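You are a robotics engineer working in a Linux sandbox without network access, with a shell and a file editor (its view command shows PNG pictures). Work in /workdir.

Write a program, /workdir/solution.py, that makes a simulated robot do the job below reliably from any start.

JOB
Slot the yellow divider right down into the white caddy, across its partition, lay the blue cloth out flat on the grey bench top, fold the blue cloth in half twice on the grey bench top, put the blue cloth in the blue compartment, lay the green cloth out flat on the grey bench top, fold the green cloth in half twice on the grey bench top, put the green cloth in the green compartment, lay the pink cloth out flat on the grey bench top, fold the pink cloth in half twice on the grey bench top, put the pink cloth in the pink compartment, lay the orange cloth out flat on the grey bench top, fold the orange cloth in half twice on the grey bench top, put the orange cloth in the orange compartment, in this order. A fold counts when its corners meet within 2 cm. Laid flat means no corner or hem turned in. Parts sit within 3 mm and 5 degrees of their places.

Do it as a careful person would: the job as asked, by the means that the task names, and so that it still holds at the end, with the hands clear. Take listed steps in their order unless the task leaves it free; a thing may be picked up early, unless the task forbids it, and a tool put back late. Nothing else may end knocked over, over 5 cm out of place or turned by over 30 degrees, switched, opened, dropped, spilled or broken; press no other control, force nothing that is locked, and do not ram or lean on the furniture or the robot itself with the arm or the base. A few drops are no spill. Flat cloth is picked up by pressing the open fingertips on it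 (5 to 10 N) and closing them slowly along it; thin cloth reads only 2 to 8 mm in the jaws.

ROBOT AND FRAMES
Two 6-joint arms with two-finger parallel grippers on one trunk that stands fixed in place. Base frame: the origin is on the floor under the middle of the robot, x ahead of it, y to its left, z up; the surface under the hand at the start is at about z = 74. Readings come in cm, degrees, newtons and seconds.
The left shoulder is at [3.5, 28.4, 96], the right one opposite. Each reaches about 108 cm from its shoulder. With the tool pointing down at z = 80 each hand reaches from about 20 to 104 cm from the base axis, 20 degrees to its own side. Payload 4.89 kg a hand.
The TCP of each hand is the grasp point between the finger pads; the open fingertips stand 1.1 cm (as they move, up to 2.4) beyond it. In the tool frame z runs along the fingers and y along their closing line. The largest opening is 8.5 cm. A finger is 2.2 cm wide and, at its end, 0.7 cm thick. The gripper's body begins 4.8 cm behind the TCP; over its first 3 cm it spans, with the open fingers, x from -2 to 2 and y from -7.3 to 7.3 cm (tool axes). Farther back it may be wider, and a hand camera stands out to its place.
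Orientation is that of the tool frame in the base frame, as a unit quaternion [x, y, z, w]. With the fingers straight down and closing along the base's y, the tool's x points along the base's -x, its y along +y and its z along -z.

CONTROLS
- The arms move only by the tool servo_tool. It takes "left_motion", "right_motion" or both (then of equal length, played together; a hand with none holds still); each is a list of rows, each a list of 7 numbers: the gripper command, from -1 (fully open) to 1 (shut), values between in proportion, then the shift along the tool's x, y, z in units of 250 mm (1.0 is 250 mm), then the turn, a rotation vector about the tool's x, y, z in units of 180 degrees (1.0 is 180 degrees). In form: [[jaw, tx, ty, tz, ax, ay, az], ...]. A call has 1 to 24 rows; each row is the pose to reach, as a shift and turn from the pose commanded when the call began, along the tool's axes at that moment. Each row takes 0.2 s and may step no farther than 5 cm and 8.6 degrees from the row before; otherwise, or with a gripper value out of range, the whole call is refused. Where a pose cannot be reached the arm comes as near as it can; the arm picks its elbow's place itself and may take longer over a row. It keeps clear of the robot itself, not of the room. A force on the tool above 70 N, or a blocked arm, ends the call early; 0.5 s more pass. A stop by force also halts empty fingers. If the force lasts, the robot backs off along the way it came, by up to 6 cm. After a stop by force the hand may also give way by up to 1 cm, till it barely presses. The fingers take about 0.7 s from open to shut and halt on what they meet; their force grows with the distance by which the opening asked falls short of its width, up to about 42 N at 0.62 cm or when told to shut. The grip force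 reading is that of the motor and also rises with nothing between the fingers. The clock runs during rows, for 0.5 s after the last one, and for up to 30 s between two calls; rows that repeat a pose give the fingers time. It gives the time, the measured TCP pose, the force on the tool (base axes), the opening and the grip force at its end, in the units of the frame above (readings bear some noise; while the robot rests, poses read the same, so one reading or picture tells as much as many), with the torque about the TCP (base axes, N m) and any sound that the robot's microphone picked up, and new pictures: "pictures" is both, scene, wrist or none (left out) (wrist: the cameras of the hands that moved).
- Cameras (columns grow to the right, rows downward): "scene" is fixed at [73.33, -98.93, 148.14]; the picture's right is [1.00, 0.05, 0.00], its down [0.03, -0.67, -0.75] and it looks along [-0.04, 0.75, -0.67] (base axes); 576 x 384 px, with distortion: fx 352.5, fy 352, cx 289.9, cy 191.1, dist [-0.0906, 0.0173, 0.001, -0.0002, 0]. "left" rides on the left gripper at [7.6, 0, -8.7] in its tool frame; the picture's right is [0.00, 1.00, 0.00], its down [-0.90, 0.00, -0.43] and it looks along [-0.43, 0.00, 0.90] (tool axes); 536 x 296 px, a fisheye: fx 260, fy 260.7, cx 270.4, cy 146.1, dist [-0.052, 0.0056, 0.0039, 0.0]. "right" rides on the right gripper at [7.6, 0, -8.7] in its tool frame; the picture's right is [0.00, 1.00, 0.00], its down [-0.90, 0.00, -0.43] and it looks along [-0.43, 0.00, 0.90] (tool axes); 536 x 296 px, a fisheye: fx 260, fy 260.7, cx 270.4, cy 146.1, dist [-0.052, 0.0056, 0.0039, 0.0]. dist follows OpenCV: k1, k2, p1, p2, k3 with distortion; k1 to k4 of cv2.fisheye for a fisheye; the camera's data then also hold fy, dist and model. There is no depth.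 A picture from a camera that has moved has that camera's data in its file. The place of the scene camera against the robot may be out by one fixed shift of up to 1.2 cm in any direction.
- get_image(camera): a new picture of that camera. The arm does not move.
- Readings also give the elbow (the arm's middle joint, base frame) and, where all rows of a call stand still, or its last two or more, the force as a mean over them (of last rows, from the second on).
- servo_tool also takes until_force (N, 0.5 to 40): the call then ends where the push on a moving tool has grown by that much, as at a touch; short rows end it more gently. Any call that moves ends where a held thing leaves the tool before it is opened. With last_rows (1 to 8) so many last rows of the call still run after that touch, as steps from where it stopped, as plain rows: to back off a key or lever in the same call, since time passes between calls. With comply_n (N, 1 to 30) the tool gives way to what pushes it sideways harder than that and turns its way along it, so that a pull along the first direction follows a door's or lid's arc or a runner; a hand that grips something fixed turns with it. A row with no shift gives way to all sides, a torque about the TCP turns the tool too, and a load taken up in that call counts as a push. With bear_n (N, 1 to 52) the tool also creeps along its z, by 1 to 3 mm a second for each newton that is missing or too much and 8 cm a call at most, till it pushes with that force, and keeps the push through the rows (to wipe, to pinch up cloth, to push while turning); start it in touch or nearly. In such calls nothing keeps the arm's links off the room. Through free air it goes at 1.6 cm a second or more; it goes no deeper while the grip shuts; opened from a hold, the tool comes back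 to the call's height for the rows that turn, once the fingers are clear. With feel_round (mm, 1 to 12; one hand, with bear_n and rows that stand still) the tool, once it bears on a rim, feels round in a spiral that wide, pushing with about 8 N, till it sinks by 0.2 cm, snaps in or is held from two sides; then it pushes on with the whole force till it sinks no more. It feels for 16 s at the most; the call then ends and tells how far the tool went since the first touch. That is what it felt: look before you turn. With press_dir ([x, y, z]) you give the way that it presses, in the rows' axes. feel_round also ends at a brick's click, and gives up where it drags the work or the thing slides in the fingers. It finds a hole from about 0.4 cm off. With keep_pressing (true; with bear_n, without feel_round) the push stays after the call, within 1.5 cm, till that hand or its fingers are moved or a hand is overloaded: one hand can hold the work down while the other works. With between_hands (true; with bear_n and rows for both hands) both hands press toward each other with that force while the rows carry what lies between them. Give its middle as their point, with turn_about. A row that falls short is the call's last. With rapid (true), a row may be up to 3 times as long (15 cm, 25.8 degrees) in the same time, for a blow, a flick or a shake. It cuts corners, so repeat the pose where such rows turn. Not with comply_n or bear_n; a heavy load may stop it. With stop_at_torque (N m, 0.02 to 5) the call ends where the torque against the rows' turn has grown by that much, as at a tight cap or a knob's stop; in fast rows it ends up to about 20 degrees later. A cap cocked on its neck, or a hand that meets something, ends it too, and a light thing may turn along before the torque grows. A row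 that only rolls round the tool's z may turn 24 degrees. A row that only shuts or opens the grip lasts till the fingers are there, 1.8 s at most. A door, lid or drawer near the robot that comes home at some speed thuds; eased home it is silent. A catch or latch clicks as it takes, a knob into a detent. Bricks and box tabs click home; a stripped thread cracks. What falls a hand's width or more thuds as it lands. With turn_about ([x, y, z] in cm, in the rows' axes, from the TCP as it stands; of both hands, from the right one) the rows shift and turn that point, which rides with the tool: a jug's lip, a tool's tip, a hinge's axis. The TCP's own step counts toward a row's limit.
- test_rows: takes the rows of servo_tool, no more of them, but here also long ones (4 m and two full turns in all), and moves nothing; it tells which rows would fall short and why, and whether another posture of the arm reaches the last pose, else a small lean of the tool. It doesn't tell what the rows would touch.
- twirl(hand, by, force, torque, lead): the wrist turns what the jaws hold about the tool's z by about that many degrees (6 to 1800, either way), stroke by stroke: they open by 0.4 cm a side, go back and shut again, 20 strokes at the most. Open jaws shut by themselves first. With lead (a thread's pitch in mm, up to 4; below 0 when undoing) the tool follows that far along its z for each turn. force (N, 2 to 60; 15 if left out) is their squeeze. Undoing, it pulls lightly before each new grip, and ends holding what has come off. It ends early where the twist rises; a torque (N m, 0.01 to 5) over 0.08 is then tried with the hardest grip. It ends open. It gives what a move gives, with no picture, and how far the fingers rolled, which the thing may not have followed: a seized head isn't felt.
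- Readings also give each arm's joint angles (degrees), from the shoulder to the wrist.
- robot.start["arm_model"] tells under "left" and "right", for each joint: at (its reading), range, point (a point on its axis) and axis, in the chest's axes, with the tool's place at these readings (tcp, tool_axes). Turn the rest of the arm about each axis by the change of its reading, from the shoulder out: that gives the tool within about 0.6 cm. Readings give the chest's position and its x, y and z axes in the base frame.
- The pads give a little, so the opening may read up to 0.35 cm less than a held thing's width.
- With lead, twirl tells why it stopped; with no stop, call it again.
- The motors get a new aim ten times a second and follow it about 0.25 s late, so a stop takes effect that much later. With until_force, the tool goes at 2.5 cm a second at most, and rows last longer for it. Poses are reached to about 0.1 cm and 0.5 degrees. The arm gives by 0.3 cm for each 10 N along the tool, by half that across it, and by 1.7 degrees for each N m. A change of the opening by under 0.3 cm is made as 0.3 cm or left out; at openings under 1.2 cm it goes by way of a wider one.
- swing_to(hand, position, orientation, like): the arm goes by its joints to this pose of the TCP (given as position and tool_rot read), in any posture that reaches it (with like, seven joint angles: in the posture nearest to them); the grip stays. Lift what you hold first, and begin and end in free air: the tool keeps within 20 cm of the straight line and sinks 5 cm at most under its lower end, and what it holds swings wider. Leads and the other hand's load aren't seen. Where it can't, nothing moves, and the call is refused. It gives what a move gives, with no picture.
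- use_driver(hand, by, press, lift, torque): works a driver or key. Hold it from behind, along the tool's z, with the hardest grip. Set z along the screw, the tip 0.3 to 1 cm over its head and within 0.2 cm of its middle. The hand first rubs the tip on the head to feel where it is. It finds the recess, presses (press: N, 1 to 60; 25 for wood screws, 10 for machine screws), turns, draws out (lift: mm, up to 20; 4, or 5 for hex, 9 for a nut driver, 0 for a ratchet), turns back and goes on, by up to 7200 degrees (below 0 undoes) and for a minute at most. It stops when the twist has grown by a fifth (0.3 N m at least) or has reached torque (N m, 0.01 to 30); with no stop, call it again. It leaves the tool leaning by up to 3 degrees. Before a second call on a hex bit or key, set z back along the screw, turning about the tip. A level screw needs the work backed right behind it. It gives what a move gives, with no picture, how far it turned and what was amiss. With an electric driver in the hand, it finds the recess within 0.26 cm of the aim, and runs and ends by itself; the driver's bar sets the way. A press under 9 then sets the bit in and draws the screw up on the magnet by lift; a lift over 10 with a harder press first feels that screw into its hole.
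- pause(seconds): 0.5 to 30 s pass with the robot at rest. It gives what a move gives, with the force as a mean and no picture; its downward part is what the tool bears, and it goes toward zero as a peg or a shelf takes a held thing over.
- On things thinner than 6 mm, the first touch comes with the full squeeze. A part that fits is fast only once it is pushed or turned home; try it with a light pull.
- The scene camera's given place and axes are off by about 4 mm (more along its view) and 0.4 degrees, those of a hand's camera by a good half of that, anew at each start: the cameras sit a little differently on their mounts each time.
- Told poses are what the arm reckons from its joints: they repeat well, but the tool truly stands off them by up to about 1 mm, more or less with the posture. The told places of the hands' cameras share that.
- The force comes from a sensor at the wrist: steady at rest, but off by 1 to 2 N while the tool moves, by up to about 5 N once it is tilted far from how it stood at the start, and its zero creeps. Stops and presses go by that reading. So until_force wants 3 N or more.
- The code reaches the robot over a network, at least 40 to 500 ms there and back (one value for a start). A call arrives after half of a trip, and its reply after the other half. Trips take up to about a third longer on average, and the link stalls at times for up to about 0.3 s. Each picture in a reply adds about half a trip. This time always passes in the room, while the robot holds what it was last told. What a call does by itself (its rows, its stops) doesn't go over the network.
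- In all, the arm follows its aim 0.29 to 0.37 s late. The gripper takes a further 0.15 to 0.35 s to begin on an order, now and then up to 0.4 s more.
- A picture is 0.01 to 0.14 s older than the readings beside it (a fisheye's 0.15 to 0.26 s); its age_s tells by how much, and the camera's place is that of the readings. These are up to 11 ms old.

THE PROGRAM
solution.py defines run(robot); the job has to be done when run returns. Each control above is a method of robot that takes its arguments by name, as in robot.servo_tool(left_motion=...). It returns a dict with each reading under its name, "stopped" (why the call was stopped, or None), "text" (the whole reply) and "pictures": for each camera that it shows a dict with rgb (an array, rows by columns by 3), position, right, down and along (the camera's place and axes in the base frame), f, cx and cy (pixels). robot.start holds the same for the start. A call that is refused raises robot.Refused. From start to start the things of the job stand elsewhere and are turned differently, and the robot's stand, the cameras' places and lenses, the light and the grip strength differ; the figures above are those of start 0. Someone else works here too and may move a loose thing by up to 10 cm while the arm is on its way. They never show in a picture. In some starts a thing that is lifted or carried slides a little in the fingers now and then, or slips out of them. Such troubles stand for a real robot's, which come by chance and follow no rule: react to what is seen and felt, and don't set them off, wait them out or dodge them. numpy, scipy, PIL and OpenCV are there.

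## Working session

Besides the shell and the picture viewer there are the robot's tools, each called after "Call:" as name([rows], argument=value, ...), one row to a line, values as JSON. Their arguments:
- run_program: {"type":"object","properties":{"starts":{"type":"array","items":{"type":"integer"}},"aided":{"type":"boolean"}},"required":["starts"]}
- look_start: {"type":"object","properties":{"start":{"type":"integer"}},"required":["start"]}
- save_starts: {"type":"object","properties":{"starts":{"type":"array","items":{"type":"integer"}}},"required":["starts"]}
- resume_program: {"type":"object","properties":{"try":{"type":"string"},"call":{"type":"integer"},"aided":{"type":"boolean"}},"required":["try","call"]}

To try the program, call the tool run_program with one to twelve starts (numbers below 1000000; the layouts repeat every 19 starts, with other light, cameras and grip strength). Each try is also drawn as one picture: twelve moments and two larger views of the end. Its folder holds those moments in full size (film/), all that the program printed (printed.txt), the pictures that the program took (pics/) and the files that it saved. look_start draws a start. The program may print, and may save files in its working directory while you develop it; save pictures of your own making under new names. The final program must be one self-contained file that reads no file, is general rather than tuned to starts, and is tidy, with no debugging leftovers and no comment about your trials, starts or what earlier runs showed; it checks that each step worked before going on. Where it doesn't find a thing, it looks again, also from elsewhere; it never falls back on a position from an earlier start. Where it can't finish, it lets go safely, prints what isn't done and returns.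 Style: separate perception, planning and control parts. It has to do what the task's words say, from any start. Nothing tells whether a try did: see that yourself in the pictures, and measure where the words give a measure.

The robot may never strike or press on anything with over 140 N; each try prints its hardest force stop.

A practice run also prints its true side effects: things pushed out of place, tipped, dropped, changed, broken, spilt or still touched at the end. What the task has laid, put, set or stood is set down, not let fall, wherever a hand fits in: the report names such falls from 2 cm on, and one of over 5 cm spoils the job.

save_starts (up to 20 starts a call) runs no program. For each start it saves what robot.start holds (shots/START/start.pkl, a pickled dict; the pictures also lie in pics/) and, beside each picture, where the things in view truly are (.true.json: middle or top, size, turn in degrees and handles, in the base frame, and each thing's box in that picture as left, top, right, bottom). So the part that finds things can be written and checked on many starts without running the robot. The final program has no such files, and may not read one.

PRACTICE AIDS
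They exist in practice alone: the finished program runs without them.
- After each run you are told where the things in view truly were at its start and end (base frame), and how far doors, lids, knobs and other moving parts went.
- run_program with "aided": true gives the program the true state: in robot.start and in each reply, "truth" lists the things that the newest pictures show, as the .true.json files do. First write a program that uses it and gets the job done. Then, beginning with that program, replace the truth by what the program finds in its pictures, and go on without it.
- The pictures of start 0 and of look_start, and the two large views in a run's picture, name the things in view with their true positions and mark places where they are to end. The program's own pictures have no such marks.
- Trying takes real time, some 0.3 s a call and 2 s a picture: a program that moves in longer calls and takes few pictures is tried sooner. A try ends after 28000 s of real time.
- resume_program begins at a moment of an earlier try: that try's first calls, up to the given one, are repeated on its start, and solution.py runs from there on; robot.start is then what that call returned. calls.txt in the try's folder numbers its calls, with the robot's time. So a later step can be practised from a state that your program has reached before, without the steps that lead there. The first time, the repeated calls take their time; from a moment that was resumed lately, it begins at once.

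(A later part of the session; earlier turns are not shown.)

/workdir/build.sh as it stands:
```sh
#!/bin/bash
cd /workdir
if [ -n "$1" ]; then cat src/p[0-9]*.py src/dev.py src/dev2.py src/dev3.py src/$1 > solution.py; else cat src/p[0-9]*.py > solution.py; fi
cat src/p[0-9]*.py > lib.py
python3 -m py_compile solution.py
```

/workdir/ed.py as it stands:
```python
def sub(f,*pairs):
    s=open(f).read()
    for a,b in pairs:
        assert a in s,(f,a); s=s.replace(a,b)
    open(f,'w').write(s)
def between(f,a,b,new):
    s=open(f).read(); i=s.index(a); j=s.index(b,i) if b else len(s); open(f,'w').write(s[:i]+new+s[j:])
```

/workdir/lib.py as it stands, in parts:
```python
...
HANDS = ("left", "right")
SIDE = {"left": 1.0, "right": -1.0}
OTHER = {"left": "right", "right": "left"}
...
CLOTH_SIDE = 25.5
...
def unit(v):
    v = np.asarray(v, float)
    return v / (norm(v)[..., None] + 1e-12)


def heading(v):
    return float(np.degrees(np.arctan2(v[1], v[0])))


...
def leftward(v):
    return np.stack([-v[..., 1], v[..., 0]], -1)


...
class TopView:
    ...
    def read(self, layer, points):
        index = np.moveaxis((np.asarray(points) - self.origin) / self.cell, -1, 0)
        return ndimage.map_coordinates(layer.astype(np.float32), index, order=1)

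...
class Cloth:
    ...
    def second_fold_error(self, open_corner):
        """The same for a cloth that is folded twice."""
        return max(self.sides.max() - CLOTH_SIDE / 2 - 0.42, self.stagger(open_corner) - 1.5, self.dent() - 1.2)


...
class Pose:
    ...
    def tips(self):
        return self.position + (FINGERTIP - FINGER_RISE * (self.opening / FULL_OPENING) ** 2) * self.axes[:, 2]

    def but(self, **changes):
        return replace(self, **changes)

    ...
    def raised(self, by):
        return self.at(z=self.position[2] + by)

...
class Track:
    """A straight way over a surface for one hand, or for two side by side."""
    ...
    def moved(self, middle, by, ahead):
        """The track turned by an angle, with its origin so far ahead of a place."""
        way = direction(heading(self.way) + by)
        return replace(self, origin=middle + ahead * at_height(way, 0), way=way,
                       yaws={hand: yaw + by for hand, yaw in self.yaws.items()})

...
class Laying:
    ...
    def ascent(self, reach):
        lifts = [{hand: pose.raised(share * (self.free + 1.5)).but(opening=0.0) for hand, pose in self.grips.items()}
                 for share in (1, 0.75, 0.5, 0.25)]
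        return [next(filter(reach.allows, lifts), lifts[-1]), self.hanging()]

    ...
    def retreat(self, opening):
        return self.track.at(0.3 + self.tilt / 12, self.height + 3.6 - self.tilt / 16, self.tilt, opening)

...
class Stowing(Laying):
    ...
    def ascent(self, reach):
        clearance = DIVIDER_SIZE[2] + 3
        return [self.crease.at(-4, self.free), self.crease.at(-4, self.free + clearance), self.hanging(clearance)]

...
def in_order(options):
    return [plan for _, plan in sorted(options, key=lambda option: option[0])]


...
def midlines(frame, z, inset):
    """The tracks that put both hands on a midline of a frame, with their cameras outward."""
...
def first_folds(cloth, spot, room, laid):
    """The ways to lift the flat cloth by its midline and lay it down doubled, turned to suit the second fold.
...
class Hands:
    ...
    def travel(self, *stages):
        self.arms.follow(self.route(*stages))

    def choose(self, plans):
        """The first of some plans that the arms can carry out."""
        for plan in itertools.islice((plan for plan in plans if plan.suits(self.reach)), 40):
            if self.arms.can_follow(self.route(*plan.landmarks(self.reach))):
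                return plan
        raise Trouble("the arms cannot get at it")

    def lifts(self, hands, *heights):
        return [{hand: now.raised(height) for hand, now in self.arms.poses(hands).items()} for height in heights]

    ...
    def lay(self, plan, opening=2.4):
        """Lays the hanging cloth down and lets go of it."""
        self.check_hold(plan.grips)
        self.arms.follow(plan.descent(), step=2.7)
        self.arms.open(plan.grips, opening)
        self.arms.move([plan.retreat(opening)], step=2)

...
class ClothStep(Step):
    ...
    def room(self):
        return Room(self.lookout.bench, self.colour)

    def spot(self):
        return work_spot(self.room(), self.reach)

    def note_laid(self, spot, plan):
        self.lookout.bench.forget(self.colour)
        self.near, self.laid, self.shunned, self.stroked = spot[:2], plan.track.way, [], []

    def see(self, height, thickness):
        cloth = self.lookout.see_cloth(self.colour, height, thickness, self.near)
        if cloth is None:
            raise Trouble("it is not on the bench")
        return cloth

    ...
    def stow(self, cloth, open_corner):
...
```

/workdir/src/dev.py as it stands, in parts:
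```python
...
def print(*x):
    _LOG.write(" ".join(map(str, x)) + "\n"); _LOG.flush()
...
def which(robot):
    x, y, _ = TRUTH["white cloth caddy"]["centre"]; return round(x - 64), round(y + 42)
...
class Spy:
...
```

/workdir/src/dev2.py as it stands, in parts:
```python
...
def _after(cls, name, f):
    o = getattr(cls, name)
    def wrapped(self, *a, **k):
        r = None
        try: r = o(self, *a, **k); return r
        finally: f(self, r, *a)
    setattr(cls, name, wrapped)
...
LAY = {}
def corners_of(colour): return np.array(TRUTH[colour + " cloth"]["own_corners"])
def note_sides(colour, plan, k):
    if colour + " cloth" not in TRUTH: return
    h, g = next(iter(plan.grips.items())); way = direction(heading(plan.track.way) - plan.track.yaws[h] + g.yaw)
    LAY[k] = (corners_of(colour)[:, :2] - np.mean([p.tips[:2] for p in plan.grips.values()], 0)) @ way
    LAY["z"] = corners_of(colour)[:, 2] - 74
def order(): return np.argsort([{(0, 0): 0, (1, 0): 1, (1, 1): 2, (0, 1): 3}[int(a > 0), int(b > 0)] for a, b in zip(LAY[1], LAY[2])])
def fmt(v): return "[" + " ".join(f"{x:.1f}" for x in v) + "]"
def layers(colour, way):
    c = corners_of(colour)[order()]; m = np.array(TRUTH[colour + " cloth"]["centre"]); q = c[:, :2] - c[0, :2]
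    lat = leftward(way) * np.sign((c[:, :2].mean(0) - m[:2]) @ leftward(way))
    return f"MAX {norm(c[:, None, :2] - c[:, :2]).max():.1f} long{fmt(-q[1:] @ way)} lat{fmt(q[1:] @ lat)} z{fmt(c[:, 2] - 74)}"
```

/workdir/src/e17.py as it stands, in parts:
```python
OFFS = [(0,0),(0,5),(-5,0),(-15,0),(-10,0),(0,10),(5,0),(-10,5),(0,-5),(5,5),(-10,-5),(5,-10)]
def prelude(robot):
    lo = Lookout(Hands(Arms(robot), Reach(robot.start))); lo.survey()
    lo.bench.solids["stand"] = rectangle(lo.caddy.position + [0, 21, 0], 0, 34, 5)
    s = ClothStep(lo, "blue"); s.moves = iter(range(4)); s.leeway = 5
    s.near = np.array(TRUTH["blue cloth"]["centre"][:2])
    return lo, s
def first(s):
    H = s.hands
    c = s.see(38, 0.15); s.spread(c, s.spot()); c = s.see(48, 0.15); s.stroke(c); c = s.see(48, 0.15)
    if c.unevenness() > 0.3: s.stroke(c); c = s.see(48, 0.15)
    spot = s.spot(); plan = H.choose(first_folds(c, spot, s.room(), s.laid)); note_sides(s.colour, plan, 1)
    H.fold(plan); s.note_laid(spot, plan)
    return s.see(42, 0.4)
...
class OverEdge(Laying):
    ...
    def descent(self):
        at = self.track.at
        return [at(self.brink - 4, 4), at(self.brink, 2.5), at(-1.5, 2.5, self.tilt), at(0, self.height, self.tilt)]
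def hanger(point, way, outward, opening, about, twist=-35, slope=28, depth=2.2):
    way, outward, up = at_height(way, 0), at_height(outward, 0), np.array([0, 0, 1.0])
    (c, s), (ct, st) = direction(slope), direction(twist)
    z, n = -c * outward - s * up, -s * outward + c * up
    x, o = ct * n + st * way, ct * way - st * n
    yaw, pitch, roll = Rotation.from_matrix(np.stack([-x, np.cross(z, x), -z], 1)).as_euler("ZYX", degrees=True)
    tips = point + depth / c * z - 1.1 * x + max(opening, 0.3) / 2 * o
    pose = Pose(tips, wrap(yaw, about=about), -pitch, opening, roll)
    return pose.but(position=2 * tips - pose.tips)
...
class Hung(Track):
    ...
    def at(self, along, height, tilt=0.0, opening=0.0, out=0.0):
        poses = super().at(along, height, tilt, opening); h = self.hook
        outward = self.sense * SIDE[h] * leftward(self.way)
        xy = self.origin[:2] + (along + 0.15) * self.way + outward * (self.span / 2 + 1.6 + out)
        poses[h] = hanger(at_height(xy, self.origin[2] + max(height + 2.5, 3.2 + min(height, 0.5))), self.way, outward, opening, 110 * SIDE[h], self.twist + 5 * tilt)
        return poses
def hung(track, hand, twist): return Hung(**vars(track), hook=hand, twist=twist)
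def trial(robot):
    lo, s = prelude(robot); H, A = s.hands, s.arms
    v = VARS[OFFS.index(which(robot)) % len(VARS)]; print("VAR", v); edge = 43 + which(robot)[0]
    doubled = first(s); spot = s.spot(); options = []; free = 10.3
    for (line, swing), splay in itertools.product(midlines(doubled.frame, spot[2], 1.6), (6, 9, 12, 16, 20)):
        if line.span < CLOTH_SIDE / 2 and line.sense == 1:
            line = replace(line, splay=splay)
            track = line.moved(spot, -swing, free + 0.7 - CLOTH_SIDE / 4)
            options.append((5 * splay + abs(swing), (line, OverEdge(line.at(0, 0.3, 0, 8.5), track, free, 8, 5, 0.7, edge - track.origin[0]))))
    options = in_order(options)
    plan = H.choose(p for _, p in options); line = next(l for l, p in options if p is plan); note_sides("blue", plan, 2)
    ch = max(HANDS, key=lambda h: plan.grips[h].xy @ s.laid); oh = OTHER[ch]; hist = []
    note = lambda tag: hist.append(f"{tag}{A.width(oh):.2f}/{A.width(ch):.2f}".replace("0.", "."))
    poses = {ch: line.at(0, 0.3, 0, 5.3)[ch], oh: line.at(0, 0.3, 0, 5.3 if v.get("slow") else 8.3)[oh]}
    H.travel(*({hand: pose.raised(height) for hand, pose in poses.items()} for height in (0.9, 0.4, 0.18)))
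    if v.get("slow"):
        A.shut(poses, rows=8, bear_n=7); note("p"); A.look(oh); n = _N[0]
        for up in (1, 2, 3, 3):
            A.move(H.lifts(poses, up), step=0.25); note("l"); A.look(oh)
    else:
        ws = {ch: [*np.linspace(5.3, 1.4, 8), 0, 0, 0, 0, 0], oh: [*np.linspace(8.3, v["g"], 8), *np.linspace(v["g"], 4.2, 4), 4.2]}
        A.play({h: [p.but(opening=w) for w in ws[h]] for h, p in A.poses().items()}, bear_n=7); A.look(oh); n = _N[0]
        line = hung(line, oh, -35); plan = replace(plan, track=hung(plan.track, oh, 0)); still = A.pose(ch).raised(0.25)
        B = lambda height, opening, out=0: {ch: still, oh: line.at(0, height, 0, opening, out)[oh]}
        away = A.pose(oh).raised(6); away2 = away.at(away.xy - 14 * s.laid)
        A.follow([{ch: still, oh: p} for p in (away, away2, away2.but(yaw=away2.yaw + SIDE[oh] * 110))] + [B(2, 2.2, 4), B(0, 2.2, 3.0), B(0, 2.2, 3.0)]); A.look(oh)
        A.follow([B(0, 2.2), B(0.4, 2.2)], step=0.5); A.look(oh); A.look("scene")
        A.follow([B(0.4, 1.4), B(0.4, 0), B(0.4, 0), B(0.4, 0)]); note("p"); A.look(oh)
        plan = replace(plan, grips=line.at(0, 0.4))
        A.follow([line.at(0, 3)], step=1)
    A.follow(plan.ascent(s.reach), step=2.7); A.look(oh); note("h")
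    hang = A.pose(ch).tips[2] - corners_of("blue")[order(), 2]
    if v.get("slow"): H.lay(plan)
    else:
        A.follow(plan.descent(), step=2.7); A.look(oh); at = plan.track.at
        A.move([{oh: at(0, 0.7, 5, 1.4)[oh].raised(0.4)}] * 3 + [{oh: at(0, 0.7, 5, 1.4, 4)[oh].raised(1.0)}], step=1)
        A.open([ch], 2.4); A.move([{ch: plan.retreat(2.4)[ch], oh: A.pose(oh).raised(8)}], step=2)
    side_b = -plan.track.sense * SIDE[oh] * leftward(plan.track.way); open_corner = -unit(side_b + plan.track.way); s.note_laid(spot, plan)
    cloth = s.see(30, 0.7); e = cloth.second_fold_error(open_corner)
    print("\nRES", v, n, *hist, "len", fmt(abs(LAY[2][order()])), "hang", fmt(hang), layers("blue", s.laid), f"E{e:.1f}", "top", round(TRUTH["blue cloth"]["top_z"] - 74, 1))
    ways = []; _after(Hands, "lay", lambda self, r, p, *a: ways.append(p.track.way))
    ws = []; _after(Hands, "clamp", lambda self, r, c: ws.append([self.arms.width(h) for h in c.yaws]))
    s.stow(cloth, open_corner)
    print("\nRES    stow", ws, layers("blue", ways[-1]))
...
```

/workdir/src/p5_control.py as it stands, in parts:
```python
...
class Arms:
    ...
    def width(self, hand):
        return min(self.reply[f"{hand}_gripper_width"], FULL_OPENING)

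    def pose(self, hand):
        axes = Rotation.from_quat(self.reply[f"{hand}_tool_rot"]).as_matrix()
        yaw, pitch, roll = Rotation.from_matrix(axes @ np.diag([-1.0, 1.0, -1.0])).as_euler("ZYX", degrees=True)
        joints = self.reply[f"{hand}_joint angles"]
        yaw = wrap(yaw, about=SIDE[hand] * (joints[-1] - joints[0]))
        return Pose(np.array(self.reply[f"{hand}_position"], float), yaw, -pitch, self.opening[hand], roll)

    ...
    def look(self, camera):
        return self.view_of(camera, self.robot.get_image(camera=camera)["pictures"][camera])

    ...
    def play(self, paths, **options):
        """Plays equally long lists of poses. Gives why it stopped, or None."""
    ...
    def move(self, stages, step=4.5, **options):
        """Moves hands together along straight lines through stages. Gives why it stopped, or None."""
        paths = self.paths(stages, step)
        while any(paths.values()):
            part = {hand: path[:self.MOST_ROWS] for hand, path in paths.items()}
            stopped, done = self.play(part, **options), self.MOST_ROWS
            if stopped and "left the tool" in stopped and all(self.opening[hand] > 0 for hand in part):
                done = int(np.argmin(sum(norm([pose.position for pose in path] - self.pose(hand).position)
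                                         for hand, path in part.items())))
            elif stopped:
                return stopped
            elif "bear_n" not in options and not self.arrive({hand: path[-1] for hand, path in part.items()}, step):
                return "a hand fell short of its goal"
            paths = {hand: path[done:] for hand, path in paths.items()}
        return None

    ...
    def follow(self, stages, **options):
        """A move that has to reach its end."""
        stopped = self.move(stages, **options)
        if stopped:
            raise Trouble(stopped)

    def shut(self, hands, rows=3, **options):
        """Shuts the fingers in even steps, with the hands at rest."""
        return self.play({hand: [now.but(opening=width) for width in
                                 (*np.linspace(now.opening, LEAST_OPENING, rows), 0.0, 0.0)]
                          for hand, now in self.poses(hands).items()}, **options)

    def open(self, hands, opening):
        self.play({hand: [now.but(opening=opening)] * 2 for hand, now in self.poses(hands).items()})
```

```bash
cd /workdir
python3 - <<'E'
from ed import *
sub('src/p5_control.py',('''"left the tool" in stopped and all(self.opening[hand] > 0 for hand in part)''','''"left the tool" in stopped and any(self.opening[hand] > 0 for hand in part)'''))
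s=open('src/e17.py').read()
head=s[:s.index('def trial(robot)')]
head=head.replace("plan = H.choose(first_folds(c, spot, s.room(), s.laid))","plan = H.choose(p for p in first_folds(c, spot, s.room(), s.laid) if -125 < heading(p.track.way) < -55)").replace("slope=28","slope=32")
body='''def trial(robot):
    lo, s = prelude(robot); H, A = s.hands, s.arms
    v = VARS[OFFS.index(which(robot)) % len(VARS)]; print("VAR", v); edge = 43 + which(robot)[0]
    doubled = first(s); spot = s.spot(); options = []; free = 10.3
    for (line, swing), splay in itertools.product(midlines(doubled.frame, spot[2], 1.6), (6, 9, 12, 16, 20)):
        if line.span < CLOTH_SIDE / 2 and line.sense == 1:
            line = replace(line, splay=splay)
            track = line.moved(spot, -swing, free + 0.7 - CLOTH_SIDE / 4)
            options.append((5 * splay + abs(swing), (line, OverEdge(line.at(0, 0.3, 0, 8.5), track, free, 8, 5, 0.7, edge - track.origin[0]))))
    options = in_order(options)
    plan = H.choose(p for _, p in options); line = next(l for l, p in options if p is plan); note_sides("blue", plan, 2)
    ch = max(HANDS, key=lambda h: plan.grips[h].xy @ s.laid); oh = OTHER[ch]; hist = []
    side_b = -plan.track.sense * SIDE[oh] * leftward(plan.track.way)
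    note = lambda tag: hist.append(f"{tag}{A.width(oh):.2f}/{A.width(ch):.2f}".replace("0.", "."))
    poses = {ch: line.at(0, 0.3, 0, v.get("w", 5.3))[ch], oh: line.at(0, 0.3, 0, v.get("w", 8.3))[oh]}
    H.travel(*({hand: pose.raised(height) for hand, pose in poses.items()} for height in (0.9, 0.4, 0.18)))
    if "mid" in v:
        A.shut(poses, rows=8, bear_n=7); note("p"); A.move(H.lifts(poses, 0.25, 0.3, 0.35, 0.5)); A.open(poses, 2.4); A.move(H.lifts(poses, 4))
        one = lambda t: Track(t.origin, t.way, {ch: t.yaws[ch]})
        plan = replace(plan, grips=one(line).at(0, 0.3, 0, v["mid"]), track=one(plan.track), tilt=0)
        H.travel(*({ch: plan.grips[ch].raised(h)} for h in (4, 0.9, 0.4, 0.18))); A.look(ch); n = _N[0]
        A.shut([ch], rows=5, bear_n=6); note("q"); A.move(H.lifts([ch], 0.25, 0.3, 0.35, 0.5, 3)); oh_ = ch
    else:
        ws = {ch: [*np.linspace(5.3, 1.4, 8), 0, 0, 0, 0, 0], oh: [*np.linspace(8.3, v["g"], 8), *np.linspace(v["g"], 4.2, 4), 4.2]}
        A.play({h: [p.but(opening=w) for w in ws[h]] for h, p in A.poses().items()}, bear_n=7); A.look(oh); n = _N[0]
        line = hung(line, oh, -35); plan = replace(plan, track=hung(plan.track, oh, 0)); still = A.pose(ch).raised(0.25)
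        B = lambda height, opening, out=0: {ch: still, oh: line.at(0, height, 0, opening, out)[oh]}
        away = A.pose(oh).raised(6); away2 = away.at(away.xy - 14 * s.laid)
        A.follow([{ch: still, oh: p} for p in (away, away2, away2.but(yaw=away2.yaw + SIDE[oh] * 110))] + [B(2, 2.2, 4), B(0, 2.2, 3.0), B(0, 2.2, 3.0)]); A.look(oh)
        A.follow([B(0, 2.2), B(0.4, 2.2)], step=0.5)
        A.follow([B(0.4, 1.4), B(0.4, 0), B(0.4, 0), B(0.4, 0)]); note("p")
        plan = replace(plan, grips=line.at(0, 0.4))
        A.follow([line.at(0, 3)], step=1); oh_ = oh
    A.follow(plan.ascent(s.reach), step=2.7); A.look(oh_); note("h")
    hang = A.pose(ch).tips[2] - corners_of("blue")[order(), 2]
    if "mid" in v: H.lay(plan)
    else:
        A.follow(plan.descent(), step=2.7); at = plan.track.at
        A.move([{oh: at(0, 0.7, 5, 1.4)[oh].raised(0.4)}] * 3 + [{oh: at(0, 0.7, 5, 1.4, 4)[oh].raised(1.0)}], step=1)
        A.open([ch], 2.4); A.move([{ch: plan.retreat(2.4)[ch], oh: A.pose(oh).raised(8)}], step=2)
    open_corner = -unit(side_b + plan.track.way); s.note_laid(spot, plan)
    cloth = s.see(30, 0.7); e = cloth.second_fold_error(open_corner)
    print("\\nRES", v, n, *hist, "len", fmt(abs(LAY[2][order()])), "hang", fmt(hang), layers("blue", s.laid), f"E{e:.1f}", "top", round(TRUTH["blue cloth"]["top_z"] - 74, 1))
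    ways = []; _after(Hands, "lay", lambda self, r, p, *a: ways.append(p.track.way))
    ws = []; _after(Hands, "clamp", lambda self, r, c: ws.append([self.arms.width(h) for h in c.yaws]))
    s.stow(cloth, open_corner)
    print("\\nRES    stow", ws, layers("blue", ways[-1]))
def run(robot):
    try: trial(Spy(robot))
    except Stop: print("VAR STOP")
    except Exception: print("RES", _tb.format_exc()[-130:].replace("\\n", " "))
VARS = [dict(g=1.4), dict(w=5.3, mid=3.4), dict(w=6.6, mid=3.0), dict(g=1.4)]
'''
open('src/e18.py','w').write(head+body)
E
./build.sh e18.py; for l in 0 1 2 3 4 6 7 9 11 13 17 18; do python3 mock.py $l >/dev/null 2>&1; echo L$l $(grep -E "^(VAR|RES|PLAN)" /tmp/mock/log.txt | sed -E 's/\[\(.*\)\]//; s/len.*//' | cut -c1-110); done
```

```text
L0 VAR {'g': 1.4} PLAN 16 | 2 way180 PLAN 27 | st180/-180 PLAN 32 | 2 way-60 t20 PLAN 42 | 2 way-0 t5 RES {'g': 1.4} 46 p.40/.40 h.40/.40 PLAN 62 | 1 way-0 RES stow [[0.4]] MAX 18.0 long[-12.7 -12.7 0.0] lat[-0.0 -12.7 -12.7] z[0.1 0.1 0.1 0.1]
L1 VAR {'w': 5.3, 'mid': 3.4} PLAN 16 | 2 way180 d4 PLAN 27 | st180/-180 PLAN 32 | 2 way-60 t35 PLAN 42 | 2 way0 t5 RES {'w': 5.3, 'mid': 3.4} 50 p.40/.40 q8.50/.40 h8.50/.40 PLAN 59 | 1 way-0 RES stow [[0.4]] MAX 18.0 long[12.7 12.7 0.0] lat[-0.0 12.7 12.7] z[0.1 0.1 0.1 0.1]
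L2 VAR {'w': 6.6, 'mid': 3.0} PLAN 16 | 2 way180 PLAN 27 | st180/-180 PLAN 32 | 2 way-60 t35 PLAN 42 | 2 way-0 t5 RES {'w': 6.6, 'mid': 3.0} 50 p.40/.40 q8.50/.40 h8.50/.40 PLAN 59 | 1 way-0 RES stow [[0.4]] MAX 18.0 long[-12.7 -12.7 0.0] lat[0.0 12.7 12.7] z[0.1 0.1 0.1 0.1]
L3 VAR {'g': 1.4} PLAN 16 | 2 way180 t25 PLAN 27 | st180/-180 PLAN 32 | 2 way-60 t35 PLAN 42 | 2 way-0 t5 RES {'g': 1.4} 46 p.40/.40 h.40/.40 PLAN 62 | 1 way-0 RES stow [[0.4]] MAX 18.0 long[-12.7 -12.7 0.0] lat[-0.0 -12.7 -12.7] z[0.1 0.1 0.1 0.1]
L4 VAR {'g': 1.4} PLAN 16 | 2 way180 PLAN 27 | st180/-180 PLAN 32 | st180/-180 PLAN 37 | 2 way-60 t35 PLAN 47 | 2 way-0 t5 RES {'g': 1.4} 51 p.40/.40 h.40/.40 PLAN 67 | 1 way-0 RES stow [[0.4]] MAX 18.0 long[12.7 12.7 0.0] lat[0.0 -12.7 -12.7] z[0.1 0.1 0.1 0.1]
L6 VAR {'w': 5.3, 'mid': 3.4} PLAN 16 | 2 way180 d4 PLAN 27 | st-180/-180 PLAN 32 | 2 way-60 t35 PLAN 42 | 2 way-0 t5 RES {'w': 5.3, 'mid': 3.4} 50 p.40/.40 q8.50/.40 h8.50/.40 PLAN 59 | 1 way-0 RES stow [[0.4]] MAX 18.0 long[-12.7 -12.7 0.0] lat[0.0 12.7 12.7] z[0.1 0.1 0.1 0.1]
L7 VAR {'w': 6.6, 'mid': 3.0} PLAN 16 | 2 way180 d4 PLAN 27 | st180/-180 PLAN 32 | st180/-180 PLAN 37 | 2 way-60 t20 PLAN 47 | 2 way0 t5 RES {'w': 6.6, 'mid': 3.0} 55 p.40/.40 q8.50/.40 h8.50/.40 PLAN 64 | 1 way0 RES stow [[0.4]] MAX 18.0 long[12.7 12.7 -0.0] lat[0.0 12.7 12.7] z[0.1 0.1 0.1 0.1]
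L9 VAR {'g': 1.4} PLAN 16 | 2 way0 PLAN 27 | st0/-0 PLAN 33 | 2 way-105 t35 PLAN 43 | 2 way-0 t5 RES {'g': 1.4} 47 p.40/.40 h.40/.40 PLAN 61 | 1 way-0 RES stow [[0.4]] MAX 18.0 long[12.7 12.7 0.0] lat[-0.0 12.7 12.7] z[0.1 0.1 0.1 0.1]
L11 VAR {'g': 1.4} PLAN 16 | 2 way180 PLAN 27 | st180/-180 PLAN 32 | 2 way-60 t20 PLAN 42 | 2 way-0 t5 RES {'g': 1.4} 46 p.40/.40 h.40/.40 PLAN 62 | 1 way-0 RES stow [[0.4]] MAX 18.0 long[-12.7 -12.7 0.0] lat[-0.0 -12.7 -12.7] z[0.1 0.1 0.1 0.1]
L13 VAR {'w': 5.3, 'mid': 3.4} PLAN 16 | 2 way180 d4 PLAN 27 | st180/-180 PLAN 32 | st180/-180 PLAN 37 | 2 way-60 t20 PLAN 47 | 2 way-0 t5 RES {'w': 5.3, 'mid': 3.4} 55 p.40/.40 q8.50/.40 h8.50/.40 PLAN 64 | 1 way-0 RES stow [[0.4]] MAX 18.0 long[12.7 12.7 0.0] lat[-0.0 12.7 12.7] z[0.1 0.1 0.1 0.1]
L17 VAR {'w': 6.6, 'mid': 3.0} PLAN 16 | 2 way180 PLAN 27 | st180/-180 PLAN 32 | 2 way-60 t35 PLAN 42 | 2 way-0 t5 RES {'w': 6.6, 'mid': 3.0} 50 p.40/.40 q8.50/.40 h8.50/.40 PLAN 59 | 1 way0 RES stow [[0.4]] MAX 18.0 long[-12.7 -12.7 -0.0] lat[-0.0 12.7 12.7] z[0.1 0.1 0.1 0.1]
L18 VAR {'g': 1.4} PLAN 16 | 2 way0 t25 PLAN 28 | st0/-0 PLAN 33 | st0/-0 PLAN 38 | 2 way-120 t35 PLAN 50 | 2 way-0 t5 RES {'g': 1.4} 54 p.40/.40 h.40/.40 PLAN 70 | 1 way-0 RES stow [[0.4]] MAX 18.0 long[12.7 12.7 0.0] lat[0.0 -12.7 -12.7] z[0.1 0.1 0.1 0.1]
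```

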